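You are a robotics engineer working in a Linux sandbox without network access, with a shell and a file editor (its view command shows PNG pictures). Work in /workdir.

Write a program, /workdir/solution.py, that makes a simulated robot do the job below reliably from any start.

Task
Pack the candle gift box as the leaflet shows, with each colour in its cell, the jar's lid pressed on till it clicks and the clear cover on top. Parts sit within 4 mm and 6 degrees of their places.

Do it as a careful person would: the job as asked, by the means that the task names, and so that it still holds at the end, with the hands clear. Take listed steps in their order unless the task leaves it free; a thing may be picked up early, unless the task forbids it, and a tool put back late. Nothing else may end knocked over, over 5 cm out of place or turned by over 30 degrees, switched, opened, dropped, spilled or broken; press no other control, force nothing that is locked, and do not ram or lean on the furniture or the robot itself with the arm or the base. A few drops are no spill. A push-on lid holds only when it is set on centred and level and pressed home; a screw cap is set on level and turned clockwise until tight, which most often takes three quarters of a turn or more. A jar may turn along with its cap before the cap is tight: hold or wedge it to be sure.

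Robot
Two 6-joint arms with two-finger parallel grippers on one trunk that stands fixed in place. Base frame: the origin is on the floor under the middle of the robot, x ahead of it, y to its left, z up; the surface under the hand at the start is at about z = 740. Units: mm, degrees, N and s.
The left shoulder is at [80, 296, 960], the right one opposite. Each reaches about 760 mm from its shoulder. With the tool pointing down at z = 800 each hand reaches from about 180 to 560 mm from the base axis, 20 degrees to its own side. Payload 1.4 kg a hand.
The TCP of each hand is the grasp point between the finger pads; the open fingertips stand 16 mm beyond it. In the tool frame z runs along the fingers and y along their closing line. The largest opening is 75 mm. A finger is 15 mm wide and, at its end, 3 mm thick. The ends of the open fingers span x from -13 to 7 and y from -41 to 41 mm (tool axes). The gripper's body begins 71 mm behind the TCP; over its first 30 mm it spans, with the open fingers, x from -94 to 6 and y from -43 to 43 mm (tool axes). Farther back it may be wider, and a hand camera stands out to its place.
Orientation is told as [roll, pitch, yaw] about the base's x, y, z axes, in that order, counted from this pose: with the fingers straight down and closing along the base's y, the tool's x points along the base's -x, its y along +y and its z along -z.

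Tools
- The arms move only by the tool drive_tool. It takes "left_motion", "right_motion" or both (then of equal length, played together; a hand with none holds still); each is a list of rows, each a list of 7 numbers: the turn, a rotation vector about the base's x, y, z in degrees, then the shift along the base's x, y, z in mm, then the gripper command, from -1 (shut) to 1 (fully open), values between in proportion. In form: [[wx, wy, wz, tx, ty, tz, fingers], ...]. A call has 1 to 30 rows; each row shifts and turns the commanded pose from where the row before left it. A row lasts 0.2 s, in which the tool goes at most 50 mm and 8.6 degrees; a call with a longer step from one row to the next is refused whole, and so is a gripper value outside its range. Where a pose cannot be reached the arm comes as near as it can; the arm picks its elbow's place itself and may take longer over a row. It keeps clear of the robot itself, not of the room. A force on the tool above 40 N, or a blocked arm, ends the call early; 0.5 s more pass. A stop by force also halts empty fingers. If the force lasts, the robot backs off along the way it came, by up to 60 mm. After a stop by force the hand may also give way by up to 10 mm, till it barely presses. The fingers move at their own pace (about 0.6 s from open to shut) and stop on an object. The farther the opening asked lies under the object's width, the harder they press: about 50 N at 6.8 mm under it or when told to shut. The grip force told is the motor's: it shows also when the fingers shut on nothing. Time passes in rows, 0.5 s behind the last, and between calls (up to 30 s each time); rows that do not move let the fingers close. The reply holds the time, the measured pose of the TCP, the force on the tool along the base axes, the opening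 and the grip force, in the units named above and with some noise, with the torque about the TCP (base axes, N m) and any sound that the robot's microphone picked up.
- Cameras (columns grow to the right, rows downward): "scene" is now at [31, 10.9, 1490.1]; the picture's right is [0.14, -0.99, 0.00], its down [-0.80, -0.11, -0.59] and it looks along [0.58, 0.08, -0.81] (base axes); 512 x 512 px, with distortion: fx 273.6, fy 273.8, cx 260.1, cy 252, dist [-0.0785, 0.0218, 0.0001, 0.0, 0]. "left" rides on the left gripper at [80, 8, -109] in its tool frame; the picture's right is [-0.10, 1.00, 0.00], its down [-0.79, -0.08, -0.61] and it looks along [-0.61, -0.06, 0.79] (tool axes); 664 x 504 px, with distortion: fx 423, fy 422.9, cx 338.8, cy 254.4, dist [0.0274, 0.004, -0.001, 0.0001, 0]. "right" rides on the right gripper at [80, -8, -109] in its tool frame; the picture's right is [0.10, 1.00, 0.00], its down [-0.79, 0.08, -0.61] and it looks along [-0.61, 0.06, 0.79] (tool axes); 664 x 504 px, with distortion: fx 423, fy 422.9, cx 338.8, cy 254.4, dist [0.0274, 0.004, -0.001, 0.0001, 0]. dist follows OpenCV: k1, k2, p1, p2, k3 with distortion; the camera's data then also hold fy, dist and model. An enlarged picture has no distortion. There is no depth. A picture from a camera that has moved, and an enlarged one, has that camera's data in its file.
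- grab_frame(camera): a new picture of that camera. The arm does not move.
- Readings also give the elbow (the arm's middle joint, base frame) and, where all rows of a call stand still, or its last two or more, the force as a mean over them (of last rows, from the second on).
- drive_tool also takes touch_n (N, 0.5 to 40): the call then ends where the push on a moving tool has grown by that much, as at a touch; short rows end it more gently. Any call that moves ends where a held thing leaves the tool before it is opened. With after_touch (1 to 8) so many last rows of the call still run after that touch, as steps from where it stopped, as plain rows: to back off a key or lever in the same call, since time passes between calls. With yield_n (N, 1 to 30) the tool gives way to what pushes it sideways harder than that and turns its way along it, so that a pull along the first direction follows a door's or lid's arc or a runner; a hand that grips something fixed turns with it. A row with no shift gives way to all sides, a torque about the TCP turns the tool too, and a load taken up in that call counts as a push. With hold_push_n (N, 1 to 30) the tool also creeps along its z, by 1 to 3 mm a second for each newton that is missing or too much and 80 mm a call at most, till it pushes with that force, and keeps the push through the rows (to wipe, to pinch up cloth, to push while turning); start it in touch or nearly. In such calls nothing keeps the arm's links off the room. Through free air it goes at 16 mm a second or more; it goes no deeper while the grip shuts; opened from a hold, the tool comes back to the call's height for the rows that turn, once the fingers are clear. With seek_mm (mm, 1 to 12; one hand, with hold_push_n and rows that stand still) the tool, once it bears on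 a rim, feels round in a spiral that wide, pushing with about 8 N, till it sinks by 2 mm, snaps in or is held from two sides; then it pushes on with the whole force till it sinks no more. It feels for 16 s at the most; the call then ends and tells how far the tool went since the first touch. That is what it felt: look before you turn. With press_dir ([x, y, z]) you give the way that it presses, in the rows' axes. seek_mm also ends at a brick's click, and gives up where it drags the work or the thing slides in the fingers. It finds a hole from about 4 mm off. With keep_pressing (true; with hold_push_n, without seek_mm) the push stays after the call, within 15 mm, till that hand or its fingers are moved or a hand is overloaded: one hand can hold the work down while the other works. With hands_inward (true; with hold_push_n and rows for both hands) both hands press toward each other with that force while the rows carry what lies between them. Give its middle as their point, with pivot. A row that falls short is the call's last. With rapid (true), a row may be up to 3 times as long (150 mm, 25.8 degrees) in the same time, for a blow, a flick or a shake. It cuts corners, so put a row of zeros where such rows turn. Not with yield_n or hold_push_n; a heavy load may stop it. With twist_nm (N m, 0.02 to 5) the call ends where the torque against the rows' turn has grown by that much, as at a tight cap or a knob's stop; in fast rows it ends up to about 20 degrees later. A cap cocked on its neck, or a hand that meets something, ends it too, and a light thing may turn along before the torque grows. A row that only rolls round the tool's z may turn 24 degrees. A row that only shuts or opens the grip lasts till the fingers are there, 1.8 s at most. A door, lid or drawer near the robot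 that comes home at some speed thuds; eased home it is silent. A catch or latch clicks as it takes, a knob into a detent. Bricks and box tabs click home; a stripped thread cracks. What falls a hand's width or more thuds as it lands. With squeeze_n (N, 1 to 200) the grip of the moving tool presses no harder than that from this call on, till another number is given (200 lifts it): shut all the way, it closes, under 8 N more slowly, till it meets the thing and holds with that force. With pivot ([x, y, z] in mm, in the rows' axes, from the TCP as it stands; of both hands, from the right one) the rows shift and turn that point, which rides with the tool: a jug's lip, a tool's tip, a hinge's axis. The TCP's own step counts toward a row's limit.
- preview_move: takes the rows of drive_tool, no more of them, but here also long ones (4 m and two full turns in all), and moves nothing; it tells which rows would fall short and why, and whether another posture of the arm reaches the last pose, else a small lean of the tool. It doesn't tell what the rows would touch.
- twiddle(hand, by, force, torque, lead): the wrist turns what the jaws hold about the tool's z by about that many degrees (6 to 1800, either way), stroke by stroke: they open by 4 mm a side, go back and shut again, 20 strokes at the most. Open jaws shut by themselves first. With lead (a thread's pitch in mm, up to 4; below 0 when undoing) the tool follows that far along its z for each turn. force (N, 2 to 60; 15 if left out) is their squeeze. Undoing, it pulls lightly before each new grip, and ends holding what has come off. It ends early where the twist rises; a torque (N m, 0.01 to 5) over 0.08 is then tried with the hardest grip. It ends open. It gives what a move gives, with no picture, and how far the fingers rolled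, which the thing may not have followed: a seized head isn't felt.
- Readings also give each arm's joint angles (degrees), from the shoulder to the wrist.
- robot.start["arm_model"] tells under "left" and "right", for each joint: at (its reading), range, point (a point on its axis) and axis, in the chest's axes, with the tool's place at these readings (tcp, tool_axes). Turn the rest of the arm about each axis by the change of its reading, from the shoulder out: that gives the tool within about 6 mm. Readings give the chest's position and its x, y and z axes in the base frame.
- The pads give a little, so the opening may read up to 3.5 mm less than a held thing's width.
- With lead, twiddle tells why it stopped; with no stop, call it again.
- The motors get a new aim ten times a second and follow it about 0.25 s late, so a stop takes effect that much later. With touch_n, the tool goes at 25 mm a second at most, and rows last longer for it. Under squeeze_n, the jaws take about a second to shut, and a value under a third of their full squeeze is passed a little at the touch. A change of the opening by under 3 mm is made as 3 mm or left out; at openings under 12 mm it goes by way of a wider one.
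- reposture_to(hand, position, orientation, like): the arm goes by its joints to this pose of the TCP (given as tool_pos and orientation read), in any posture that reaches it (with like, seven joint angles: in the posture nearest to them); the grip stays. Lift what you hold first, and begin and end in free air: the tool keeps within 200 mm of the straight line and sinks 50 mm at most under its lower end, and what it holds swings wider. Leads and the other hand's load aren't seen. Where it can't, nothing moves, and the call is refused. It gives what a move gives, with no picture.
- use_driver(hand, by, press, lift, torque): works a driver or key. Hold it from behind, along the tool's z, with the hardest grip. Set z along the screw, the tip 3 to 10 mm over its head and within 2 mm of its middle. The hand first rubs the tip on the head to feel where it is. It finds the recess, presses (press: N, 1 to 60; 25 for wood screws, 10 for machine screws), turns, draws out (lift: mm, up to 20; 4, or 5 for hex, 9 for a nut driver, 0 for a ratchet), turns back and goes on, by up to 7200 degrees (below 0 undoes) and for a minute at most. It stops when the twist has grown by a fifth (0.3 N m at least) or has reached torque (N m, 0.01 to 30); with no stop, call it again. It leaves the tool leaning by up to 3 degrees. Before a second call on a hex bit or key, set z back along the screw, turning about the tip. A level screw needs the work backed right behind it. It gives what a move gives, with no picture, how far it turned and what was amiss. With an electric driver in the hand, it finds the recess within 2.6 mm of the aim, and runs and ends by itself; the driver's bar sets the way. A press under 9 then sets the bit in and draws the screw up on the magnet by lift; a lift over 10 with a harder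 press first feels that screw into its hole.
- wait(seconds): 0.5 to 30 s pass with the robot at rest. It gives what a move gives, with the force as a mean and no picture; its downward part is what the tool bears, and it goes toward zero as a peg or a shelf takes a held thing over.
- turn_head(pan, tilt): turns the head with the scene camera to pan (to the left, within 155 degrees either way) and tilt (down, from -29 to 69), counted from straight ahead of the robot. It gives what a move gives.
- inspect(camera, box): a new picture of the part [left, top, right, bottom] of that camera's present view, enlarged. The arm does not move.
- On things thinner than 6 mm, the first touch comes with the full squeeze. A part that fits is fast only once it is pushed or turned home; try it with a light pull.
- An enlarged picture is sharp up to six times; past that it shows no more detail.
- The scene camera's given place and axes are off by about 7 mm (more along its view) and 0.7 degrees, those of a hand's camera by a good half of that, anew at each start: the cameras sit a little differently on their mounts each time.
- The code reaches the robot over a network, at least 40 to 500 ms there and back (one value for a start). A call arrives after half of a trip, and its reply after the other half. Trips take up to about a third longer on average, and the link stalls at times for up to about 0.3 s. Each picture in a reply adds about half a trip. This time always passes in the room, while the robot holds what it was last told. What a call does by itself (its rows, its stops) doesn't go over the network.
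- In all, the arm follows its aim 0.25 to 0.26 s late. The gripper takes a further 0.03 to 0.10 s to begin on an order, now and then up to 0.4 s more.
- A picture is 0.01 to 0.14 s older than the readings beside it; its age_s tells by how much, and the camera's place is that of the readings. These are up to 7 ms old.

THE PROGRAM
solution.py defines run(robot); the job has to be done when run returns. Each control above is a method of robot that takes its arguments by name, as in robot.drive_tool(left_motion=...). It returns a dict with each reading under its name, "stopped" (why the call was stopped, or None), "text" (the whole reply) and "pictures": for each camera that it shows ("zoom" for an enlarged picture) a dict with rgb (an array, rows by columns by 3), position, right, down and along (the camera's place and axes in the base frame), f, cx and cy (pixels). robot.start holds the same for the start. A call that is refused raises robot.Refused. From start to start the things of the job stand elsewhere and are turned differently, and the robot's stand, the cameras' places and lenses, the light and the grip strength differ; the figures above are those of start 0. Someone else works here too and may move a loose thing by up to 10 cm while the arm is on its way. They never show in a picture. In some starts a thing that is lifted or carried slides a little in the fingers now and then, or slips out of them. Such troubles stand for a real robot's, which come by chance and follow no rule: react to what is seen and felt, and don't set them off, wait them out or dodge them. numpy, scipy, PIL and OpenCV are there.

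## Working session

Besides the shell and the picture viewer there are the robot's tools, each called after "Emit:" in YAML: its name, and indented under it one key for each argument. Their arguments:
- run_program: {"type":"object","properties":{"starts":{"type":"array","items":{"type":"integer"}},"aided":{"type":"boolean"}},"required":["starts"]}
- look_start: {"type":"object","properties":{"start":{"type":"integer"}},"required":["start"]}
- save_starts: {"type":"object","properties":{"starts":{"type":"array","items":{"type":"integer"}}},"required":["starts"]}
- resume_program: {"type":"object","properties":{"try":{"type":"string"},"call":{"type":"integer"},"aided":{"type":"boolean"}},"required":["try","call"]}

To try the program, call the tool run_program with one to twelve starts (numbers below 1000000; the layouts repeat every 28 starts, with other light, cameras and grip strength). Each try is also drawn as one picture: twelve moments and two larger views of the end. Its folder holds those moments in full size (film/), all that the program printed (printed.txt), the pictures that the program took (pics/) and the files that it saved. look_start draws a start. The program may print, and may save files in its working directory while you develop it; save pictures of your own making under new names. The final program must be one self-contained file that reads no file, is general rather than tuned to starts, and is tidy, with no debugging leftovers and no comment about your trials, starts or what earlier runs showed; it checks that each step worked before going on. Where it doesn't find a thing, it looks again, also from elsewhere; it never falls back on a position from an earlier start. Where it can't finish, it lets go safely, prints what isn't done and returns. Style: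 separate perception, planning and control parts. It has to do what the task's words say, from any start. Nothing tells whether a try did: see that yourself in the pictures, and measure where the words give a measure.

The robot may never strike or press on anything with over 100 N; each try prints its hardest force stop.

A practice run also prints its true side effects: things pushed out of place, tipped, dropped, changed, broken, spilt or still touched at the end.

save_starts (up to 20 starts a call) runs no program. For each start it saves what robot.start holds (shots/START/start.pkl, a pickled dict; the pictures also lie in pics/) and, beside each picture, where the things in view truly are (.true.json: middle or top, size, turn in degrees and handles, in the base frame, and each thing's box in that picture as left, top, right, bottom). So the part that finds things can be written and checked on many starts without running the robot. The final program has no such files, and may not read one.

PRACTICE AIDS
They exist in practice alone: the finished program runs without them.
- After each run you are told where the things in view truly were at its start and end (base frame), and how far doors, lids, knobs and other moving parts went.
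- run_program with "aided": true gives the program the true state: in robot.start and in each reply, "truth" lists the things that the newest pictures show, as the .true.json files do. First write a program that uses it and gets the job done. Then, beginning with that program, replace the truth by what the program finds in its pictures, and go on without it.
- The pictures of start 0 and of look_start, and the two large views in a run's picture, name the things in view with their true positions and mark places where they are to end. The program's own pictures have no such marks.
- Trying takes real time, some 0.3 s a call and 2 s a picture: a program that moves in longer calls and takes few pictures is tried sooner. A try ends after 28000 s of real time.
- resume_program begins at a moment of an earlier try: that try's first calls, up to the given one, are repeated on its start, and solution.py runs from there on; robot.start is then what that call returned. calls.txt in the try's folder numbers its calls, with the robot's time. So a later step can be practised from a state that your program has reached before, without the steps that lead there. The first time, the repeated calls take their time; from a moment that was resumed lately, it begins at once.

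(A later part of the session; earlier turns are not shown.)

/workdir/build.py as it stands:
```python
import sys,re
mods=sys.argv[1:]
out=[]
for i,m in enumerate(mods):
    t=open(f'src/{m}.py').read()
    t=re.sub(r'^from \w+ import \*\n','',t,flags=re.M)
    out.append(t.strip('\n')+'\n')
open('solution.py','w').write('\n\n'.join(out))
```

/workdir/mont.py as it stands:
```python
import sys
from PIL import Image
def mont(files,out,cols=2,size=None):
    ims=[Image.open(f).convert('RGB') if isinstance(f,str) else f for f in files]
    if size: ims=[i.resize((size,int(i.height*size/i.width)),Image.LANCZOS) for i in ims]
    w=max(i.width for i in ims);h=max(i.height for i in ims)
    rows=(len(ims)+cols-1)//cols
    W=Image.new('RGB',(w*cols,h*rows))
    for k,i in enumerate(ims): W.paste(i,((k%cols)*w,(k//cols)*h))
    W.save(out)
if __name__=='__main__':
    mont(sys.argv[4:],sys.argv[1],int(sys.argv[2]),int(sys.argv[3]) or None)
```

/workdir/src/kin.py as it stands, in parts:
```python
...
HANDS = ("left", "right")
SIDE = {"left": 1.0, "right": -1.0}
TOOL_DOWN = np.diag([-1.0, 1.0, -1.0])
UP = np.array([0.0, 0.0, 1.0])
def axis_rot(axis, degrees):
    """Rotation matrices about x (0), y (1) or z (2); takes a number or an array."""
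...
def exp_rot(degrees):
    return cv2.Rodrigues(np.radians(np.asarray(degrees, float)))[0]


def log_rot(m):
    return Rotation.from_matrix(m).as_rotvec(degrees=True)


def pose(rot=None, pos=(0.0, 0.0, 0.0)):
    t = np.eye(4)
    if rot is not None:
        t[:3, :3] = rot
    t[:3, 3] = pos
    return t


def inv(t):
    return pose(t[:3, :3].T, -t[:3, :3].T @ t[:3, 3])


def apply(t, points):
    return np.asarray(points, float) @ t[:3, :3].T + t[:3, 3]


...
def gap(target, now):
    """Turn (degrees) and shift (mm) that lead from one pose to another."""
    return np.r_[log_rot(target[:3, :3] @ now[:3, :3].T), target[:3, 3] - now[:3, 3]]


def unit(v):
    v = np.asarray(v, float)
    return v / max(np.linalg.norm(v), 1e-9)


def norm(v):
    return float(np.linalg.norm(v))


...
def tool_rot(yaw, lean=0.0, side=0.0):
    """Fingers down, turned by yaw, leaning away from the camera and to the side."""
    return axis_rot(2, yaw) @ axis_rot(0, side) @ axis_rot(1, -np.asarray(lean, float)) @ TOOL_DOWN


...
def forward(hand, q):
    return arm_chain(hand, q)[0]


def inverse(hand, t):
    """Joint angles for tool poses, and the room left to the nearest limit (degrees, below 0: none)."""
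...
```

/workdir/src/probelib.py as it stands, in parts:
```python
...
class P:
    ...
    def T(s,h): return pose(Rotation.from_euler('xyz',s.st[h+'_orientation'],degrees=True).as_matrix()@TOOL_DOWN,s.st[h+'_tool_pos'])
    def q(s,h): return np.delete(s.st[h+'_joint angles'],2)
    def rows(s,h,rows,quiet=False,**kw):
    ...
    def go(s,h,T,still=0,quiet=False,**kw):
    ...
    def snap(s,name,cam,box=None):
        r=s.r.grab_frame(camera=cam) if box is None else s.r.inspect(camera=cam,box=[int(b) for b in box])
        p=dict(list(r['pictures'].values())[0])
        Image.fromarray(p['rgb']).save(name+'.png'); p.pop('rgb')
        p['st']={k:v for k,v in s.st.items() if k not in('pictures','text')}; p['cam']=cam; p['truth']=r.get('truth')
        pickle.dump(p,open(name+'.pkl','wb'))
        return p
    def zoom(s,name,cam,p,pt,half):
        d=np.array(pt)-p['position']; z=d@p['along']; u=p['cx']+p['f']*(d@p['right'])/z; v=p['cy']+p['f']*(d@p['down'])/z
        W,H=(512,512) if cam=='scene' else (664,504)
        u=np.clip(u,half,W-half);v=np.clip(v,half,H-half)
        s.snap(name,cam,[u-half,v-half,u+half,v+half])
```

```bash
cd /workdir
cat > src/vis.py <<'E'
from kin import *

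# ---------------------------------------------------------------- perception: pictures and edge fitting

RED, LIGHT, PINK, CARD, BROWN = range(5)


class View:
    """One picture with its lens. Camera axes: x right, y down, z along the view."""

    def __init__(self, pic):
        self.rgb = np.ascontiguousarray(pic["rgb"])
        self.height, self.width = self.rgb.shape[:2]
        self.focal = np.array([pic["f"], pic.get("fy", pic["f"])], float)
        self.centre = np.array([pic["cx"], pic["cy"]], float)
        self.dist = np.array(pic.get("dist", np.zeros(5)), float)
        u, _, vt = np.linalg.svd(np.array([pic["right"], pic["down"], pic["along"]], float).T)
        self.told = pose(u @ vt, pic["position"])
        self.blocked = np.zeros((self.height, self.width), bool)
        self._channels = {}

    def project(self, points):
        xy = points[..., :2] / np.maximum(points[..., 2:], 1.0)
        r2 = np.minimum((xy ** 2).sum(-1, keepdims=True), 2.5)
        k1, k2, p1, p2, _ = self.dist
        cross = 2 * xy[..., :1] * xy[..., 1:]
        bent = xy * (1 + k1 * r2 + k2 * r2 ** 2) + cross * [p1, p2] + (r2 + 2 * xy ** 2) * [p2, p1]
        return bent * self.focal + self.centre

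    def rays(self, pixels):
        pixels = np.asarray(pixels, float)
        points = np.concatenate([(pixels - self.centre) / self.focal, np.ones(pixels.shape[:-1] + (1,))], -1)
        for _ in range(6):
            points[..., :2] += (pixels - self.project(points)) / self.focal
        return points

    def inside(self, pixels, margin=3):
        return ((pixels >= margin) & (pixels <= [self.width - 1 - margin, self.height - 1 - margin])).all(-1)

    def free(self, pixels, margin=3):
        ok = self.inside(pixels, margin)
        at = np.rint(pixels[ok]).astype(int)
        ok[ok] = ~self.blocked[at[:, 1], at[:, 0]]
        return ok

    def channel(self, kind):
        if kind not in self._channels:
            r, g, b = cv2.split(cv2.GaussianBlur(self.rgb.astype(np.float32) / 255, (0, 0), 0.7))
            total = r + g + b + 0.15
            self._channels[kind] = {
                RED: lambda: r,
                LIGHT: lambda: (r + g + b) / 3,
                PINK: lambda: 3 * (r - g) / total,
                CARD: lambda: 3 * (g - b) / total,
                BROWN: lambda: 3 * (r - b) / total,
            }[kind]()
        return self._channels[kind]


def sample(image, pixels):
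    shape = pixels.shape[:-1]
    flat = pixels.reshape(shape[0], -1, 2).astype(np.float32)
    return cv2.remap(image, flat, None, cv2.INTER_LINEAR, borderMode=cv2.BORDER_REPLICATE).reshape(shape + image.shape[2:])


class Edges:
    """Points on a model's edges: place, direction, the side on which a channel is higher, that channel."""

    def __init__(self, rows=None):
        self.rows = np.zeros((0, 10)) if rows is None else rows

    def add(self, points, along, high, kind):
        points = np.atleast_2d(points)
        parts = [np.broadcast_to(np.asarray(v, float), points.shape) for v in (points, along, high)]
        self.rows = np.vstack([self.rows, np.hstack(parts + [np.full((len(points), 1), kind)])])
        return self

    def line(self, a, b, high, kind, step=4.0):
        a, b = np.asarray(a, float), np.asarray(b, float)
        n = max(1, int(norm(b - a) / step))
        return self.add(a + np.outer((np.arange(n) + 0.5) / n, b - a), unit(b - a), high, kind)

    def without_hidden(self, eye, blocks):
        """Drops the points that lie behind any block (low corner, high corner) as seen from the eye."""
        if not len(blocks) or not len(self.rows):
            return self
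        blocks = np.asarray(blocks, float)
        ray = self.rows[:, None, :3] - eye
        ray = np.where(np.abs(ray) < 1e-9, 1e-9, ray)
        a, b = (blocks[:, 0] + 0.02 - eye) / ray, (blocks[:, 1] - 0.02 - eye) / ray
        enter, leave = np.minimum(a, b).max(-1), np.maximum(a, b).min(-1)
        return Edges(self.rows[~((enter < leave) & (enter < 1) & (leave > 0)).any(1)])


class Sight:
    """A model in one picture: model(eye) gives its visible edges, place(x) its pose in the camera's axes."""

    def __init__(self, view, model, place, sigma=1.0):
        self.view, self.model, self.place, self.sigma = view, model, place, sigma

    def lay_out(self, x):
        t = self.place(x)
        rows = self.model(inv(t)[:3, 3]).rows
        points = apply(t, rows[:, :3])
        pixels = self.view.project(points)
        along = self.view.project(points + 0.2 * rows[:, 3:6] @ t[:3, :3].T) - pixels
        high = self.view.project(points + 0.2 * rows[:, 6:9] @ t[:3, :3].T) - pixels
        along /= np.maximum(np.linalg.norm(along, axis=1, keepdims=True), 1e-9)
        across = along[:, ::-1] * [1, -1]
        across *= np.where((across * high).sum(1) < 0, -1.0, 1.0)[:, None]
        keep = (points[:, 2] > 20) & self.view.free(pixels)
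        return rows[keep], pixels[keep], along[keep], across[keep]

    def match(self, x, reach, floor=0.012):
        """Looks across each edge for the nearest clear step of the right sense."""
        rows, pixels, along, across = self.lay_out(x)
        self.tried = len(rows)
        offsets = np.arange(-reach - 1.5, reach + 1.6, 0.5)
        slope = np.zeros((len(rows), len(offsets) - 2))
        for kind in np.unique(rows[:, 9]).astype(int):
            pick = rows[:, 9] == kind
            grid = (pixels[pick, None, None] + offsets[:, None, None] * across[pick, None, None]
                    + np.arange(-2, 3)[:, None] * along[pick, None, None])
            profile = sample(self.view.channel(kind), grid).mean(2)
            slope[pick] = profile[:, 2:] - profile[:, :-2]
        left, mid, right = slope[:, :-2], slope[:, 1:-1], slope[:, 2:]
        peak = (mid >= left) & (mid > right) & (mid > floor)
        merit = peak * np.sqrt(np.maximum(mid, 0)) * np.exp(-0.7 * (offsets[2:-2] / reach) ** 2)
        i, j = np.arange(len(rows)), merit.argmax(1) if len(rows) else np.zeros(0, int)
        shift = offsets[2:-2][j] + 0.25 * (left - right)[i, j] / np.minimum((left - 2 * mid + right)[i, j], -1e-9)
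        found = pixels + np.clip(shift, -reach - 1, reach + 1)[:, None] * across
        good = (merit[i, j] > 0) & self.view.free(found)
        self.points, self.found, self.across = rows[good, :3], found[good], across[good]
        self.weight = np.minimum(mid[i, j][good] / (3 * floor), 1.0)

    def residual(self, x):
        return ((self.view.project(apply(self.place(x), self.points)) - self.found) * self.across).sum(1)


class Fit:
    def __init__(self, x, info, score, tried):
        self.x, self.info, self.score, self.tried = x, info, score, tried
        self.share = score / max(tried, 1)


def fit_edges(sights, start, spread, reaches=(8, 4, 2.5, 2), mean=None):
    """Moves the unknowns x till the models' edges lie on the pictures'; spread is the prior's."""
    x = np.array(start, float)
    mean = np.zeros(len(x)) if mean is None else mean
    spread = np.asarray(spread, float)
    prior = np.diag(spread ** -2.0) if spread.ndim == 1 else np.linalg.inv(spread)

    def residual(at):
        return np.concatenate([s.residual(at) for s in sights])

    for reach in reaches:
        for s in sights:
            s.match(x, reach)
        strength = np.concatenate([s.weight for s in sights])
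        base = np.concatenate([s.weight / s.sigma ** 2 for s in sights])
        r = residual(x)
        slope = np.stack([(residual(x + 0.01 * e) - r) / 0.01 for e in np.eye(len(x))], 1)
        for scale in (0.6, 0.35, 0.25, 0.25):
            w = base / (1 + (r / (scale * reach)) ** 2) ** 2
            info = slope.T @ (slope * w[:, None])
            step = -np.linalg.solve(info + prior, slope.T @ (w * r) + prior @ (x - mean))
            x, r = x + step, r + slope @ step
    return Fit(x, info, float((strength * np.exp(-0.5 * (r / 0.6) ** 2)).sum()), sum(s.tried for s in sights))


def best_shifts(sight, x, reach, count=4, turns=(0.0,)):
    """Turns of the camera (rotation vectors) that bring the model's outline onto the picture's."""
    view = sight.view
    rows, pixels, _, across = sight.lay_out(x)
    if len(rows) < 8:
        return []
    stride = max(1, int(reach / 20))
    steps = np.arange(-reach, reach + 1, stride)
    pad = int(reach + 60)
    slopes = {}
    for kind in np.unique(rows[:, 9]).astype(int):
        soft = cv2.GaussianBlur(view.channel(kind), (0, 0), 0.8 * stride)
        g = np.dstack([cv2.Sobel(soft, cv2.CV_32F, 1, 0), cv2.Sobel(soft, cv2.CV_32F, 0, 1)]) / 8
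        g /= np.linalg.norm(g, axis=2, keepdims=True) + 0.02 / stride
        g[view.blocked] = 0
        slopes[kind] = np.pad(g, ((pad, pad), (pad, pad), (0, 0)))
    middle = pixels.mean(0)
    found = []
    for turn in turns:
        spin = axis_rot(2, turn)[:2, :2]
        at = np.rint((pixels - middle) @ spin.T + middle).astype(int) + pad + steps[0]
        total = np.zeros((len(steps), len(steps)), np.float32)
        span = len(steps) * stride
        for (u, v), n, kind in list(zip(at, (across @ spin.T).astype(np.float32), rows[:, 9]))[::1 + len(rows) // 250]:
            patch = slopes[int(kind)][max(v, 0):v + span:stride, max(u, 0):u + span:stride]
            if patch.shape[:2] == total.shape:
                total += np.maximum(patch @ n, 0) ** 3
        for v, u in zip(*np.nonzero(total >= cv2.dilate(total, np.ones((5, 5))))):
            found.append((total[v, u], turn, steps[u], steps[v]))
    result = []
    for _, turn, du, dv in sorted(found, reverse=True)[:count]:
        before, after = (unit(r) for r in view.rays([middle, middle + [du, dv]]))
        result.append(log_rot(exp_rot(np.degrees(np.cross(before, after))) @ exp_rot(before * turn)))
    return result
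E
cat > src/p4.py <<'E'
from probelib import *
def run(robot):
    p=P(robot); tr={t['name']:t for t in robot.start['truth']}
    d=[t for t in robot.start['truth'] if t['name'].startswith('short')]
    bx,by=d[0]['centre'][0],max(t['centre'][1] for t in d)-230
    rng=np.random.default_rng(1)
    park={h:pose(tool_rot(0),(250,430*SIDE[h],960)) for h in HANDS}
    for h in HANDS: p.go(h,park[h],quiet=True)
    a=p.snap('s0','scene'); p.zoom('s1','scene',a,(bx,by,770),48); p.zoom('s2','scene',a,(bx,by+180,770),48);p.zoom('s3','scene',a,(bx+170,by,820),85)
    for h in HANDS:
        k=0
        while k<22:
            yaw=rng.uniform(-130,130); lean=rng.uniform(-15,30); side=rng.uniform(-8,8)
            R=tool_rot(yaw,lean,side); pos=np.array([bx+rng.uniform(-140,30),by+rng.uniform(-120,120),rng.uniform(850,930)])
            T=pose(R,pos); cam=apply(T,[80,0,-109]); al=R@[-.61,0,.79]; al=al+.2*R@[.79,0,.61]
            hit=cam+al*(770-cam[2])/al[2]
            if inverse(h,T)[1]<5 or norm(hit[:2]-[bx,by])>60: continue
            p.go(h,T,still=3,quiet=True); p.st=robot.wait(seconds=.5); p.snap(f'{h[0]}{k:02d}',h); k+=1
            if k%6==0:
                q=inverse(h,T)[0]
                for j,sg in enumerate((1,-1)):
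                    p.go(h,forward(h,q+sg*np.array([2,-3,-3,3,3,3])*[1,1,1,1,1,1]*(1 if sg>0 else .8)),quiet=True)
                    p.go(h,T,still=3,quiet=True); p.st=robot.wait(seconds=.5); p.snap(f'{h[0]}{k-1:02d}_{j}',h)
        p.go(h,park[h],quiet=True)
        for j,g in enumerate((1,.3,-.3,-1)):
            p.g[h]=g; p.rows(h,[np.zeros(6)]*4,quiet=True); p.snap(f'f{h[0]}{j}',h)
    pickle.dump((bx,by),open('box.pkl','wb'))
E
python3 build.py kin probelib p4
```

```text
(no output)
```

Emit:
run_program:
  starts: [10,4]
  aided: true

```text
start 10: the program ran to its end; ended at 315 s after 204 calls; force stops 0; side effects: none; picture: runs/007_start10/film.png
truly, at the start (base frame, mm): short card divider middle [483.0, 245.0, 766.0], turned 0.0 degrees; short card divider middle [483.0, 212.0, 766.0], turned 0.0 degrees; long card divider middle [483.0, 179.0, 766.0], turned 0.0 degrees; long card divider middle [483.0, 146.0, 766.0], turned 0.0 degrees; pink tulip gift candle middle [334.0, -111.0, 776.0], turned -65.0 degrees; pink tulip gift candle middle [370.0, -352.0, 776.0], turned 106.0 degrees; green tulip gift candle middle [278.0, -376.0, 767.0], turned -12.0 degrees; green tulip gift candle middle [594.0, -352.0, 776.0], turned -17.0 degrees; orange tulip gift candle middle [427.0, -271.0, 776.0], turned 56.0 degrees; orange tulip gift candle middle [440.0, -149.0, 776.0], turned 165.0 degrees; blue tulip gift candle middle [331.0, -226.0, 776.0], turned -47.0 degrees; blue tulip gift candle middle [518.0, -135.0, 776.0], turned -90.0 degrees; white jar candle middle [519.0, -202.0, 773.0], turned -39.0 degrees; clear box cover middle [419.0, 445.0, 794.0], turned 144.0 degrees; wooden jar lid middle [482.0, -355.0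, 757.0], turned 49.0 degrees; shallow pink gift box middle [483.0, 15.0, 768.0], turned -90.0 degrees
truly, at the end (base frame, mm): short card divider middle [483.0, 245.0, 766.0], turned 0.0 degrees; short card divider middle [483.0, 212.0, 766.0], turned 0.0 degrees; long card divider middle [483.0, 179.0, 766.0], turned 0.0 degrees; long card divider middle [483.0, 146.0, 766.0], turned 0.0 degrees; pink tulip gift candle middle [334.0, -111.0, 776.0], turned -65.0 degrees; pink tulip gift candle middle [370.0, -352.0, 776.0], turned 106.0 degrees; green tulip gift candle middle [278.0, -376.0, 767.0], turned -12.0 degrees; green tulip gift candle middle [594.0, -352.0, 776.0], turned -17.0 degrees; orange tulip gift candle middle [427.0, -271.0, 776.0], turned 56.0 degrees; orange tulip gift candle middle [440.0, -149.0, 776.0], turned 165.0 degrees; blue tulip gift candle middle [331.0, -226.0, 776.0], turned -47.0 degrees; blue tulip gift candle middle [518.0, -135.0, 776.0], turned -90.0 degrees; white jar candle middle [519.0, -202.0, 773.0], turned -39.0 degrees; clear box cover middle [419.0, 445.0, 794.0], turned 144.0 degrees; wooden jar lid middle [482.0, -355.0, 757.0], turned 49.0 degrees

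start 4: the program ran to its end; ended at 301 s after 204 calls; force stops 0; side effects: none; picture: runs/007_start4/film.png
truly, at the start (base frame, mm): short card divider middle [433.0, 195.0, 766.0], turned 0.0 degrees; short card divider middle [433.0, 162.0, 766.0], turned 0.0 degrees; long card divider middle [433.0, 129.0, 766.0], turned 0.0 degrees; long card divider middle [433.0, 96.0, 766.0], turned 0.0 degrees; pink tulip gift candle middle [305.0, -333.0, 776.0], turned 77.0 degrees; pink tulip gift candle middle [532.0, -400.0, 776.0], turned 0.0 degrees; green tulip gift candle middle [288.0, -35.0, 776.0], turned -71.0 degrees; green tulip gift candle middle [253.0, -112.0, 776.0], turned 29.0 degrees; orange tulip gift candle middle [432.0, -422.0, 776.0], turned -136.0 degrees; orange tulip gift candle middle [352.0, -417.0, 776.0], turned 109.0 degrees; blue tulip gift candle middle [225.0, -331.0, 767.0], turned -102.0 degrees; blue tulip gift candle middle [434.0, -175.0, 776.0], turned 114.0 degrees; white jar candle middle [223.0, -230.0, 768.0], turned 127.0 degrees; clear box cover middle [361.0, 372.0, 794.0], turned 90.0 degrees; wooden jar lid middle [379.0, -264.0, 757.0], turned -82.0 degrees; shallow pink gift box middle [433.0, -35.0, 768.0], turned -90.0 degrees
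truly, at the end (base frame, mm): short card divider middle [433.0, 195.0, 766.0], turned 0.0 degrees; short card divider middle [433.0, 162.0, 766.0], turned 0.0 degrees; long card divider middle [433.0, 129.0, 766.0], turned 0.0 degrees; long card divider middle [433.0, 96.0, 766.0], turned 0.0 degrees; pink tulip gift candle middle [305.0, -333.0, 776.0], turned 77.0 degrees; pink tulip gift candle middle [532.0, -400.0, 776.0], turned 0.0 degrees; green tulip gift candle middle [288.0, -35.0, 776.0], turned -71.0 degrees; green tulip gift candle middle [253.0, -112.0, 776.0], turned 29.0 degrees; orange tulip gift candle middle [432.0, -422.0, 776.0], turned -136.0 degrees; orange tulip gift candle middle [352.0, -417.0, 776.0], turned 109.0 degrees; blue tulip gift candle middle [225.0, -331.0, 767.0], turned -102.0 degrees; blue tulip gift candle middle [434.0, -175.0, 776.0], turned 114.0 degrees; white jar candle middle [223.0, -230.0, 768.0], turned 127.0 degrees; clear box cover middle [361.0, 372.0, 794.0], turned 90.0 degrees; wooden jar lid middle [379.0, -264.0, 757.0], turned -82.0 degrees
```

```bash
ls /workdir/runs
```

```text
002_start3
003_start3
004_start5
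005_start5
006_start5
007_start10
007_start4
```

```bash
cd /workdir; cat > dev.py <<'E'
import sys,pickle,glob,os
sys.path.insert(0,'/workdir/src')
from vis import *
from PIL import Image
from mont import mont
np.set_printoptions(precision=2,suppress=True,linewidth=160)
def load(path):
    p=pickle.load(open(path+'.pkl','rb')); p['rgb']=np.array(Image.open(path+'.png').convert('RGB'))
    v=View(p); v.meta=p; return v
def darkmask(v):
    im=cv2.GaussianBlur(v.rgb,(0,0),1.5).astype(int)
    m=((im.max(2)<75)&(im.max(2)-im.min(2)<30)).astype(np.uint8)
    m=cv2.morphologyEx(m,cv2.MORPH_OPEN,np.ones((5,5),np.uint8))
    v.blocked=cv2.dilate(m,np.ones((9,9),np.uint8))>0
def draw(v,items,scale=1,crop=None):
    im=cv2.resize(v.rgb,None,fx=scale,fy=scale,interpolation=cv2.INTER_CUBIC)
    for px,col in items:
        for p in np.atleast_2d(px):
            if np.abs(p).max()<5000: cv2.circle(im,tuple(np.rint(((p+.5)*scale-.5)*8).astype(int)),8,col,-1,cv2.LINE_AA,3)
    if crop: im=im[crop[1]*scale:crop[3]*scale,crop[0]*scale:crop[2]*scale]
    return Image.fromarray(im)
def toolread(st,h): return pose(Rotation.from_euler('xyz',st[h+'_orientation'],degrees=True).as_matrix()@TOOL_DOWN,st[h+'_tool_pos'])
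E
cat > /tmp/g.py <<'E'
import sys;sys.path.insert(0,'/workdir')
from dev import *
G=dict(fx=102,fy=96,fz=3,ox=96,oy=90,ix=93,iy=87,top=39,floor=3)
def box_edges(eye,G=G,outline=False):
    e=Edges(); f=np.array([G['fx'],G['fy']]);o=np.array([G['ox'],G['oy']]);i=np.array([G['ix'],G['iy']]); blocks=[[[-f[0],-f[1],0],[f[0],f[1],G['fz']]]]
    for a in (0,1):
        for s in (1,-1):
            n=np.eye(3)[a]*s; t=np.eye(3)[1-a]
            def line(h,z,high,kind): e.line(n*h[a]-t*h[1-a]+UP*z,n*h[a]+t*h[1-a]+UP*z,high,kind)
            c=np.array([n*i[a]-t*o[1-a],n*o[a]+t*o[1-a]+UP*G['top']]); blocks.append([c.min(0),c.max(0)])
            line(o,G['top'],-n,RED); line(i,G['top'],n,RED)
            if eye@n>f[a]: line(f,0,UP,PINK)
            else: line(f,G['fz'],-n,PINK)
            if eye@n<i[a]-10: line(i,G['floor'],-n,RED)
    return e.without_hidden(eye,blocks)
if __name__=='__main__':
  ims=[];res={}
  for run in ('007_start10','007_start4'):
    bx,by=pickle.load(open(f'/workdir/runs/{run}/box.pkl','rb')); B=pose(None,(bx,by,749))
    for f in sorted(glob.glob(f'/workdir/runs/{run}/[lr][0-9]*.pkl'))+[f'/workdir/runs/{run}/s1.pkl']:
        v=load(f[:-4]); darkmask(v); C0=inv(v.told)@B
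        def place(x): return pose(exp_rot(x[:3]),x[3:])@C0
        s=Sight(v,box_edges,place)
        fits=[fit_edges([s],np.r_[w,0,0,0],[4,4,4,20,20,20],(14,8,5,3,2,2)) for w in best_shifts(s,np.zeros(6),70,6,(-6,-3,0,3,6))]
        b=max(fits,key=lambda f:f.score); s.match(b.x,2)
        res[f]=(place(b.x),b.share,b.tried)
        print(os.path.basename(f)[:-4],'%.2f'%b.share,end='; ')
        if len(ims)<4: ims.append(draw(v,[(s.lay_out(b.x)[1],(0,0,255)),(s.found,(0,255,0))]))
  pickle.dump(res,open('/tmp/fits.pkl','wb'))
  mont(ims,'/tmp/m.png',2)
E
time python3 /tmp/g.py
```

```text
l00 0.62; l01 0.63; l02 0.74; l03 0.58; l04 0.64; l05 0.72; l05_0 0.71; l05_1 0.67; l06 0.61; l07 0.72; l08 0.68; l09 0.64; l10 0.62; l11 0.46; l11_0 0.51; l11_1 0.49; l12 0.72; l13 0.54; l14 0.58; l15 0.53; l16 0.66; l17 0.59; l17_0 0.62; l17_1 0.60; l18 0.71; l19 0.70; l20 0.66; l21 0.68; r00 0.69; r01 0.54; r02 0.70; r03 0.67; r04 0.66; r05 0.68; r05_0 0.68; r05_1 0.67; r06 0.68; r07 0.64; r08 0.59; r09 0.67; r10 0.61; r11 0.67; r11_0 0.67; r11_1 0.69; r12 0.71; r13 0.52; r14 0.67; r15 0.62; r16 0.70; r17 0.62; r17_0 0.64; r17_1 0.61; r18 0.72; r19 0.64; r20 0.58; r21 0.76; s1 0.61; l00 0.52; l01 0.64; l02 0.72; l03 0.61; l04 0.61; l05 0.55; l05_0 0.55; l05_1 0.60; l06 0.56; l07 0.63; l08 0.67; l09 0.61; l10 0.54; l11 0.60; l11_0 0.54; l11_1 0.56; l12 0.59; l13 0.59; l14 0.61; l15 0.66; l16 0.57; l17 0.67; l17_0 0.71; l17_1 0.65; l18 0.42; l19 0.69; l20 0.49; l21 0.68; r00 0.38; r01 0.69; r02 0.62; r03 0.46; r04 0.41; r05 0.56; r05_0 0.58; r05_1 0.54; r06 0.74; r07 0.70; r08 0.63; r09 0.72; r10 0.71; r11 0.67; r11_0 0.72; r11_1 0.69; r12 0.72; r13 0.64; r14 0.45; r15 0.65; r16 0.71; r17 0.70; r17_0 0.71; r17_1 0.66; r18 0.65; r19 0.65; r20 0.42; r21 0.44; s1 0.67; 
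real	0m34.496s
user	0m33.199s
sys	0m1.097s
```

View /tmp/m.png

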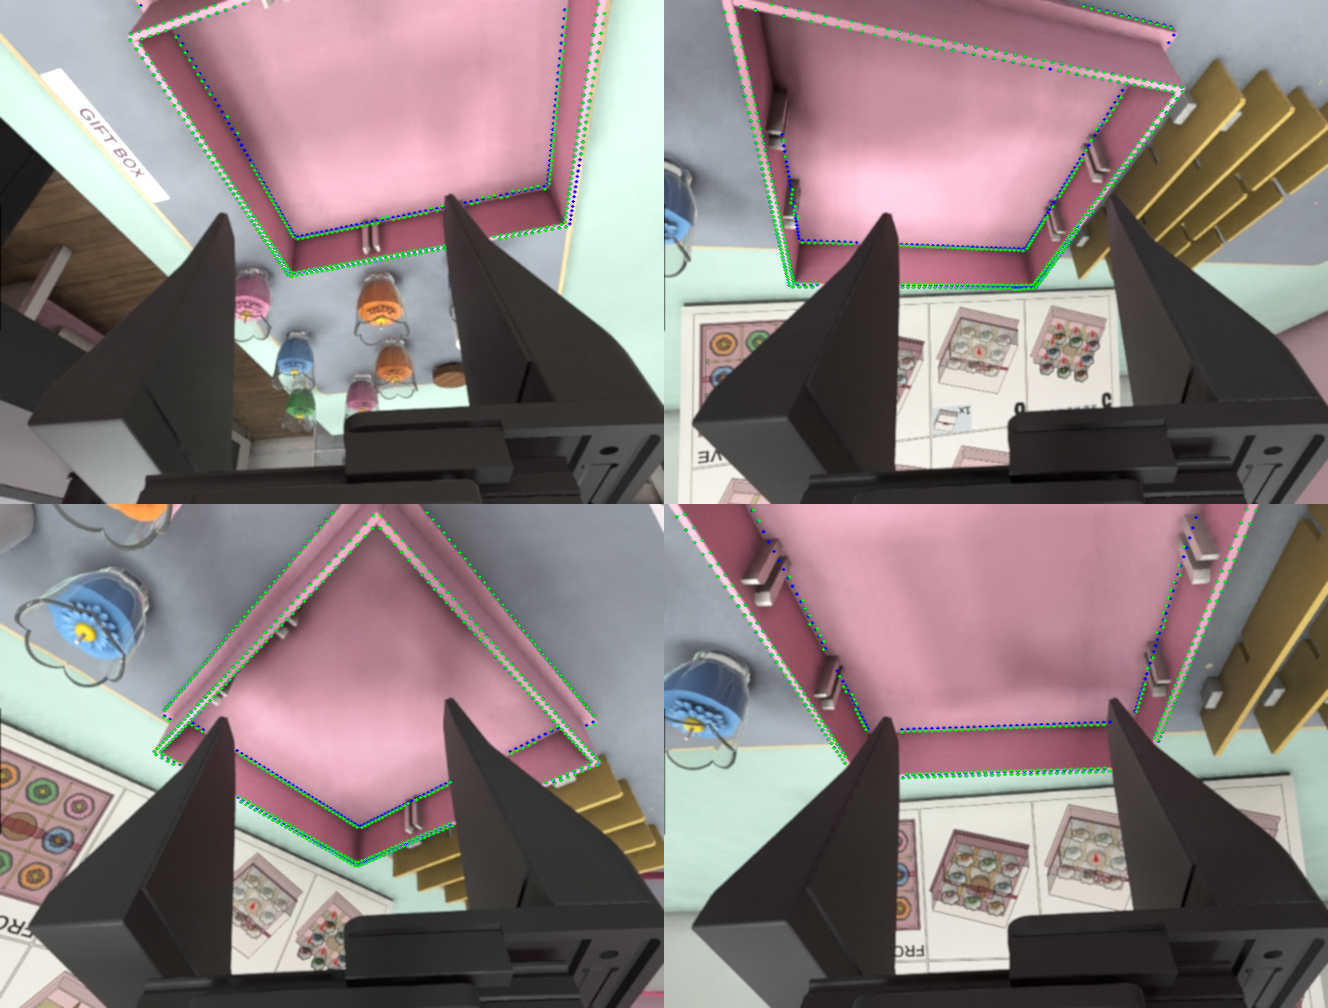

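```bash
cd /workdir; cat > /tmp/ba.py <<'E'
import sys;sys.path.insert(0,'/tmp')
from g import *
res=pickle.load(open('/tmp/fits.pkl','rb'))
views={f:load(f[:-4]) for f in res}
for v in views.values(): darkmask(v)
poses={f:r[0] for f,r in res.items()}
names=['fz','ox','oy','ix','iy','floor','fy']
cams=sorted({(f.split('/')[-2],v.meta['cam']) for f,v in views.items() if v.meta['cam']!='scene'})
intr={c:np.zeros(5) for c in cams}
base={f:(v.focal.copy(),v.centre.copy(),v.dist.copy()) for f,v in views.items()}
def setintr(f,k):
    v=views[f]; v.focal=base[f][0]*(1+np.array([k[0],k[0]+k[4]])/100); v.centre=base[f][1]+k[1:3]; v.dist=base[f][2]+[k[3]/100,0,0,0,0]
def dpts(P,name):
    d=np.zeros_like(P); a=np.abs(P)
    if name=='fz': d[np.isclose(P[:,2],G['fz'])&((np.isclose(a[:,0],G['fx']))|np.isclose(a[:,1],G['fy'])),2]=1
    elif name=='floor': d[np.isclose(P[:,2],G['floor'])&((np.isclose(a[:,0],G['ix']))|np.isclose(a[:,1],G['iy'])),2]=1
    else:
        k=0 if name[1]=='x' else 1; m=np.isclose(a[:,k],G[name]); d[m,k]=np.sign(P[m,k])
    return d
for it in range(7):
    n=len(names)+5*len(cams); H=np.eye(n)*1e-3; g=np.zeros(n); sh=[]; rr=[]
    for f,v in views.items():
        if v.meta['cam']=='scene': continue
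        c=(f.split('/')[-2],v.meta['cam']); setintr(f,intr[c]); C0=poses[f]
        place=lambda x: pose(exp_rot(x[:3]),x[3:])@C0
        s=Sight(v,lambda e:box_edges(e,G),place); b=fit_edges([s],np.zeros(6),[4,4,4,20,20,20],(4,3) if it<3 else (2,2)); poses[f]=place(b.x); sh.append(b.share)
        if b.share<.5: continue
        r=s.residual(b.x); Jp=np.stack([(s.residual(b.x+.01*e)-r)/.01 for e in np.eye(6)],1); J=np.zeros((len(r),n)); P=s.points.copy()
        for i,nm in enumerate(names): s.points=P+.01*dpts(P,nm); J[:,i]=(s.residual(b.x)-r)/.01
        s.points=P
        for i in range(5): setintr(f,intr[c]+.01*np.eye(5)[i]); J[:,len(names)+5*cams.index(c)+i]=(s.residual(b.x)-r)/.01
        setintr(f,intr[c]); w=s.weight/(1+(r/(2 if it<3 else .7))**2)**2; rr.append(np.median(np.abs(r)))
        A=Jp.T@(Jp*w[:,None])+1e-3*np.eye(6); K=np.linalg.solve(A,Jp.T@(J*w[:,None])); Jr=J-Jp@K
        H+=Jr.T@(Jr*w[:,None]); g+=Jr.T@(w*r)
    d=-np.linalg.solve(H,g)
    for i,nm in enumerate(names): G[nm]+=d[i]
    for k,c in enumerate(cams): intr[c]+=d[len(names)+5*k:][:5]
    print(np.mean(sh).round(3),np.mean(rr).round(3),{k:round(float(v),2) for k,v in G.items()})
print(intr)
pickle.dump((poses,G,intr),open('/tmp/ba.pkl','wb'))
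E
time python3 /tmp/ba.py
```

```text
0.625 0.267 {'fx': 102.0, 'fy': 95.96, 'fz': 5.1, 'ox': 96.08, 'oy': 89.99, 'ix': 93.08, 'iy': 86.93, 'top': 39.0, 'floor': 4.32}
0.735 0.192 {'fx': 102.0, 'fy': 96.01, 'fz': 5.25, 'ox': 96.08, 'oy': 90.08, 'ix': 93.07, 'iy': 87.05, 'top': 39.0, 'floor': 4.32}
0.793 0.189 {'fx': 102.0, 'fy': 96.01, 'fz': 5.17, 'ox': 96.1, 'oy': 90.1, 'ix': 93.09, 'iy': 87.06, 'top': 39.0, 'floor': 4.32}
0.732 0.171 {'fx': 102.0, 'fy': 96.01, 'fz': 5.31, 'ox': 96.08, 'oy': 90.11, 'ix': 93.11, 'iy': 87.1, 'top': 39.0, 'floor': 4.32}
0.75 0.164 {'fx': 102.0, 'fy': 96.02, 'fz': 5.34, 'ox': 96.08, 'oy': 90.12, 'ix': 93.12, 'iy': 87.11, 'top': 39.0, 'floor': 4.32}
0.755 0.161 {'fx': 102.0, 'fy': 96.01, 'fz': 5.37, 'ox': 96.08, 'oy': 90.13, 'ix': 93.12, 'iy': 87.13, 'top': 39.0, 'floor': 4.32}
0.756 0.161 {'fx': 102.0, 'fy': 96.01, 'fz': 5.4, 'ox': 96.08, 'oy': 90.14, 'ix': 93.12, 'iy': 87.14, 'top': 39.0, 'floor': 4.32}
{('007_start10', 'left'): array([ 0.36, -0.21,  5.22, -0.59, -0.96]), ('007_start10', 'right'): array([ 1.23, -1.11,  9.43, -0.6 , -0.99]), ('007_start4', 'left'): array([ 0.12, -0.31,  1.9 , -0.59, -0.22]), ('007_start4', 'right'): array([-0.08, -0.21, -1.09, -0.13, -0.1 ])}
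real	0m14.836s
user	0m13.880s
sys	0m0.858s
```

```bash
cd /workdir; cat > /tmp/ba2.py <<'E'
import re
t=open('/tmp/ba.py').read()
t=t.replace("res=pickle.load(open('/tmp/fits.pkl','rb'))","res=pickle.load(open('/tmp/fits.pkl','rb')); G.update(fz=5,floor=4.3)")
t=t.replace("H=np.eye(n)*1e-3;","H=np.eye(n)*1e-3; H[np.arange(len(names)+4,n,5),np.arange(len(names)+4,n,5)]=1e9;").replace("if b.share<.5","if b.share<.62")
t+='''
print(np.sqrt(np.diag(np.linalg.inv(H)))*.3)
print(np.sort(sh).round(2))
ims=[]
for i in np.argsort(sh)[[0,3,7,60]]:
    f=[f for f in views if views[f].meta['cam']!='scene'][i]; v=views[f]; s=Sight(v,lambda e:box_edges(e,G),lambda x:poses[f]); s.match(0,2)
    ims.append(draw(v,[(s.lay_out(0)[1],(0,0,255)),(s.found,(0,255,0))],1,(0,0,664,330)))
mont(ims,'/tmp/m.png',2)
'''
exec(t)
E
time python3 /tmp/ba2.py
```

```text
0.79 0.189 {'fx': 102.0, 'fy': 96.06, 'fz': 5.51, 'ox': 96.15, 'oy': 90.12, 'ix': 93.12, 'iy': 87.08, 'top': 39.0, 'floor': 4.3}
0.798 0.188 {'fx': 102.0, 'fy': 96.08, 'fz': 5.58, 'ox': 96.19, 'oy': 90.15, 'ix': 93.16, 'iy': 87.1, 'top': 39.0, 'floor': 4.3}
0.798 0.191 {'fx': 102.0, 'fy': 96.06, 'fz': 5.61, 'ox': 96.2, 'oy': 90.14, 'ix': 93.16, 'iy': 87.09, 'top': 39.0, 'floor': 4.3}
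0.796 0.171 {'fx': 102.0, 'fy': 96.08, 'fz': 5.65, 'ox': 96.18, 'oy': 90.16, 'ix': 93.18, 'iy': 87.13, 'top': 39.0, 'floor': 4.3}
0.796 0.162 {'fx': 102.0, 'fy': 96.09, 'fz': 5.68, 'ox': 96.17, 'oy': 90.17, 'ix': 93.19, 'iy': 87.15, 'top': 39.0, 'floor': 4.3}
0.798 0.159 {'fx': 102.0, 'fy': 96.09, 'fz': 5.71, 'ox': 96.17, 'oy': 90.18, 'ix': 93.2, 'iy': 87.16, 'top': 39.0, 'floor': 4.3}
0.8 0.156 {'fx': 102.0, 'fy': 96.09, 'fz': 5.73, 'ox': 96.17, 'oy': 90.19, 'ix': 93.2, 'iy': 87.18, 'top': 39.0, 'floor': 4.3}
{('007_start10', 'left'): array([-0.26,  0.25, -2.01, -0.68, -0.  ]), ('007_start10', 'right'): array([-0.39, -0.72, -1.6 , -0.18, -0.  ]), ('007_start4', 'left'): array([ 0.03, -0.05,  0.26, -0.75, -0.  ]), ('007_start4', 'right'): array([-0.18, -0.09, -2.43, -0.1 ,  0.  ])}
[0.03 0.01 0.01 0.01 0.01 9.49 0.01 0.05 0.11 0.25 0.05 0.   0.05 0.09 0.25 0.05 0.   0.06 0.13 0.25 0.07 0.   0.07 0.11 0.26 0.06 0.  ]
[0.38 0.52 0.54 0.56 0.58 0.58 0.62 0.62 0.62 0.63 0.63 0.64 0.66 0.69 0.69 0.7  0.71 0.71 0.71 0.73 0.73 0.73 0.73 0.73 0.74 0.74 0.75 0.75 0.75 0.76 0.76
 0.76 0.76 0.76 0.78 0.78 0.78 0.78 0.78 0.79 0.79 0.79 0.79 0.8  0.81 0.81 0.81 0.81 0.82 0.82 0.82 0.82 0.82 0.82 0.82 0.83 0.83 0.83 0.83 0.83 0.83 0.83
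 0.84 0.84 0.84 0.84 0.84 0.84 0.84 0.84 0.84 0.84 0.85 0.85 0.85 0.85 0.85 0.86 0.86 0.86 0.87 0.87 0.87 0.87 0.87 0.87 0.87 0.87 0.87 0.88 0.88 0.88 0.88
 0.88 0.89 0.89 0.89 0.89 0.9  0.9  0.91 0.91 0.91 0.91 0.92 0.92 0.93 0.93 0.94 0.95 0.96 0.97]
real	0m14.701s
user	0m13.960s
sys	0m0.681s
```

View /tmp/m.png

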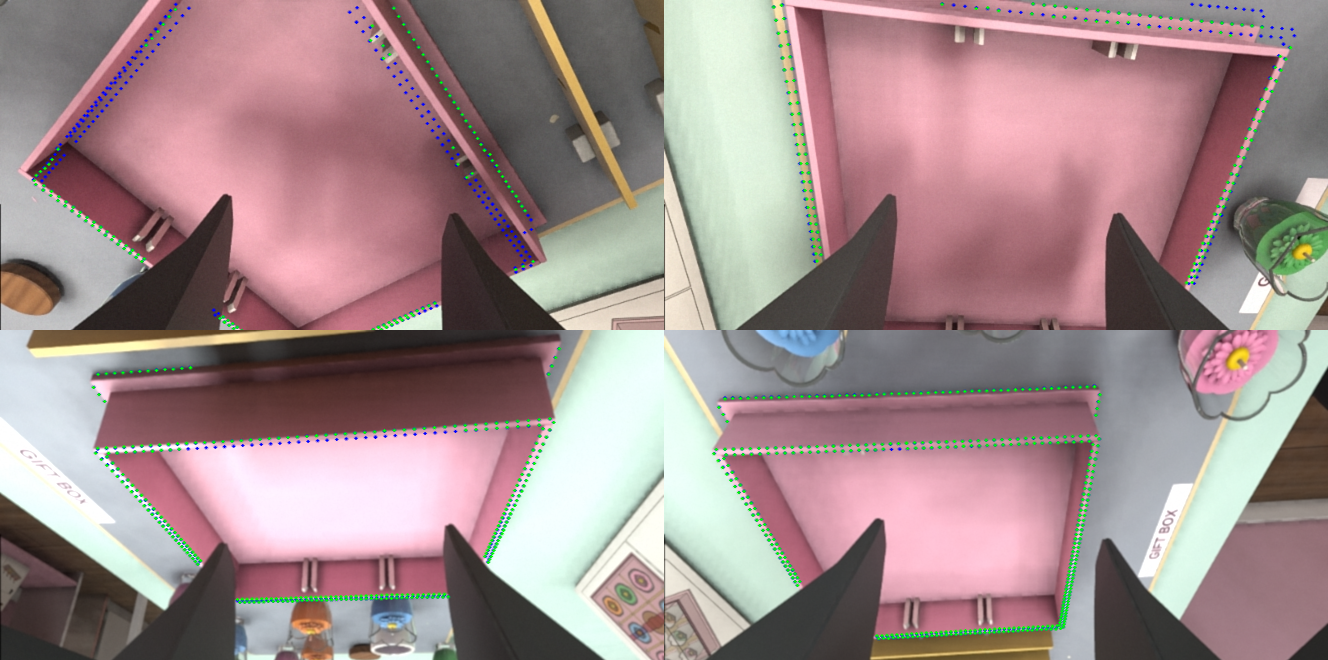

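```bash
cd /workdir; python3 - <<'E'
t=open('src/vis.py').read()
t=t.replace("            total = r + g + b + 0.15\n","").replace("3 * (r - g) / total","1.5 * (r - g)").replace("3 * (g - b) / total","1.5 * (g - b)").replace("3 * (r - b) / total","1.5 * (r - b)")
open('src/vis.py','w').write(t)
E
cat > /tmp/em.py <<'E'
import sys;sys.path.insert(0,'/tmp')
from g import *
from scipy.optimize import least_squares
poses,_,_=pickle.load(open('/tmp/ba.pkl','rb')); G.update(fz=4,floor=4)
D={};cls={}
for f,C0 in poses.items():
    v=load(f[:-4]); darkmask(v); h=v.meta['cam']
    if h=='scene': continue
    place=lambda x: pose(exp_rot(x[:3]),x[3:])@C0
    s=Sight(v,lambda e:box_edges(e,G),place); b=fit_edges([s],np.zeros(6),[4,4,4,20,20,20],(3,2,2))
    if b.share<.62: continue
    r=s.residual(b.x); P=np.abs(s.points)
    for p,e in zip(P,r):
        k=[(n,round(p[2])) for n in('fx','fy','ox','oy','ix','iy') if abs(p['xy'.index(n[1])]-G[n])<1e-6]
        if k: cls.setdefault(k[0],[]).append(e)
    run=f.split('/')[-2]; bx,by=pickle.load(open(f'/workdir/runs/{run}/box.pkl','rb'))
    D.setdefault((run,h),[]).append(dict(n=os.path.basename(f)[:-4],told=v.told,true=pose(None,(bx,by,749))@inv(place(b.x)),read=toolread(v.meta['st'],h),q=np.delete(v.meta['st'][h+'_joint angles'],2),cov=np.linalg.inv(b.info),share=b.share))
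print({k:round(float(np.median(v)),2) for k,v in cls.items()})
pickle.dump(D,open('/tmp/D.pkl','wb'))
for (run,h),L in D.items():
    M=np.array([gap(inv(d['read'])@d['told'],inv(L[0]['read'])@L[0]['told']) for d in L]); print(run,h,len(L),'mount sd',M.std(0)); 
    if run.endswith('10'): print(np.array2string(np.mean([inv(d['read'])@d['told'] for d in L],0)[:3],precision=4))
    for d in L[:9]: print(d['n'].ljust(6),d['q'].round(0),gap(d['true'],d['told']).round(1))
E
python3 /tmp/em.py
```

```text
{('ox', 39): -0.03, ('ix', 39): 0.08, ('ix', 4): 0.55, ('fx', 4): 0.29, ('oy', 39): -0.02, ('iy', 39): 0.07, ('iy', 4): 0.58, ('fx', 0): -0.13, ('fy', 4): 0.13, ('fy', 0): -0.2}
007_start10 left 22 mount sd [0.02 0.03 0.03 0.35 0.39 0.18]
[[  -0.0968   -0.787    -0.6093   79.9535]
 [   0.9953   -0.0766   -0.0592    7.5601]
 [  -0.0001   -0.6122    0.7907 -109.3558]]
l00    [ 32.  51.  52.  74.  77. -70.] [0.8 0.5 0.2 2.2 2.8 0.7]
l01    [ 44.  44.  69.  63. 112.  64.] [ 1.4  0.6  0.2  1.6  4.9 -2.7]
l02    [42. 50. 58. 64. 98. 90.] [ 1.5  0.5  0.1  0.4  2.1 -3.2]
l03    [34. 47. 68. 49. 99. 35.] [ 1.3  0.4  0.1 -2.6  2.7 -2.1]
l04    [ 43.  45.  57.  76. 105.  74.] [ 1.6  0.6  0.3  1.8  2.1 -3.2]
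l05    [ 54.  46.  51.  80. 106.  98.] [ 1.5  0.5  0.2  0.5  2.2 -2.3]
l05_0  [ 54.  46.  49.  81. 107.  99.] [ 1.6  0.4  0.3  0.7  2.1 -2.6]
l05_1  [ 54.  49.  50.  81. 106.  98.] [ 1.5  0.5  0.4  2.   3.1 -3.6]
l07    [ 38.  58.  44.  81.  85. -64.] [ 2.9  1.5 -0.6 12.1 -4.5  6. ]
007_start10 right 27 mount sd [0.04 0.03 0.03 0.5  0.31 0.23]
[[   0.0981   -0.787    -0.6092   80.3317]
 [   0.9952    0.0774    0.0603   -7.5411]
 [  -0.0003   -0.6121    0.7908 -109.054 ]]
r00    [25. 57. 36. 82. 76. 75.] [-1.7 -1.9  3.3 -4.9  3.  -2.7]
r01    [ 26.  28.  91.  41.  75. -49.] [-2.5 -1.1  2.6  3.4  0.9  6.6]
r02    [28. 41. 60. 67. 81. -3.] [-2.  -1.   3.   3.5  0.9  4.6]
r03    [37. 33. 80. 56. 95. 52.] [-1.9 -0.7  3.  -0.  -1.4 -0.2]
r04    [36. 28. 99. 26. 87.  3.] [-2.7 -1.2  2.7  0.5  0.2  4.4]
r05    [ 39.  16. 100.  40.  95.  19.] [-2.3 -0.9  2.7  1.8 -1.6  3.2]
r05_0  [ 39.  14. 101.  41.  96.  20.] [-2.4 -1.1  2.8  0.6 -0.6  3.6]
r05_1  [ 38.  16. 102.  41.  94.  19.] [-2.3 -0.8  2.7  1.5 -1.2  3.3]
r06    [ 30.  48.  62.  68.  75. -92.] [-1.7 -1.4  3.5  2.   7.7  7.1]
007_start4 left 16 mount sd [0.07 0.06 0.03 0.27 0.42 0.16]
l01    [ 52.  46.  64.  68. 112.  74.] [ 4.8 -0.2  0.5  8.8  7.4  0.2]
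l02    [50. 51. 56. 67. 99. 98.] [ 5.   0.1  0.5  6.2  4.5 -4.2]
l04    [ 52.  45.  54.  80. 105.  84.] [ 5.  -0.1  0.7  9.8  4.3 -0.8]
l05    [ 46.  55.  50.  71.  85. -38.] [ 5.9 -0.1  0.6  8.4  0.3 15. ]
l07    [39. 36. 86. 44. 91. 16.] [ 5.7  1.6  1.   6.9  1.2 10.7]
l08    [ 39.  38.  63.  76.  81. -33.] [ 5.9  0.5  0.6 10.2 -1.1 15.8]
l09    [ 45.  32.  80.  60. 103.  33.] [5.4 0.9 1.  9.4 3.2 7.9]
l13    [47. 33. 88. 36. 96. 18.] [5.5 0.8 1.7 7.7 6.2 6.3]
l14    [ 31.  38.  76.  58.  80. 105.] [ 4.8  1.3  0.6  4.5 -0.7 -5.8]
007_start4 right 21 mount sd [0.08 0.05 0.03 0.3  0.66 0.16]
r01    [22. 37. 74. 67. 76. 73.] [ -1.8   6.5   0.   15.2 -10.4   0.6]
r02    [ 33.  56.  42.  74.  80. -34.] [ -2.9   6.4   0.2  11.8 -20.1   0.6]
r05    [ 22.  14. 110.  37.  74. -53.] [ -2.1   7.4   0.9  10.6 -11.7  -4.1]
r05_0  [ 22.  12. 110.  37.  73. -53.] [ -2.1   7.3   1.   10.3 -11.4  -3.4]
r06    [25. 24. 86. 58. 80. -6.] [ -2.3   7.2   0.4  13.8 -13.    9.4]
r07    [ 35.  18. 102.  49.  95.  50.] [ -3.5   6.8   0.4  13.1 -15.9   3.6]
r08    [ 37.  41.  64.  80.  96. 112.] [ -3.5   6.1   0.   14.2 -14.7  -7.5]
r09    [ 33.  15. 118.  22.  86.   1.] [ -3.7   7.1   1.   10.6 -17.5   4.2]
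r10    [ 37.   2. 117.  38.  94.  18.] [ -3.9   6.8   0.9  12.6 -18.    5.1]
```

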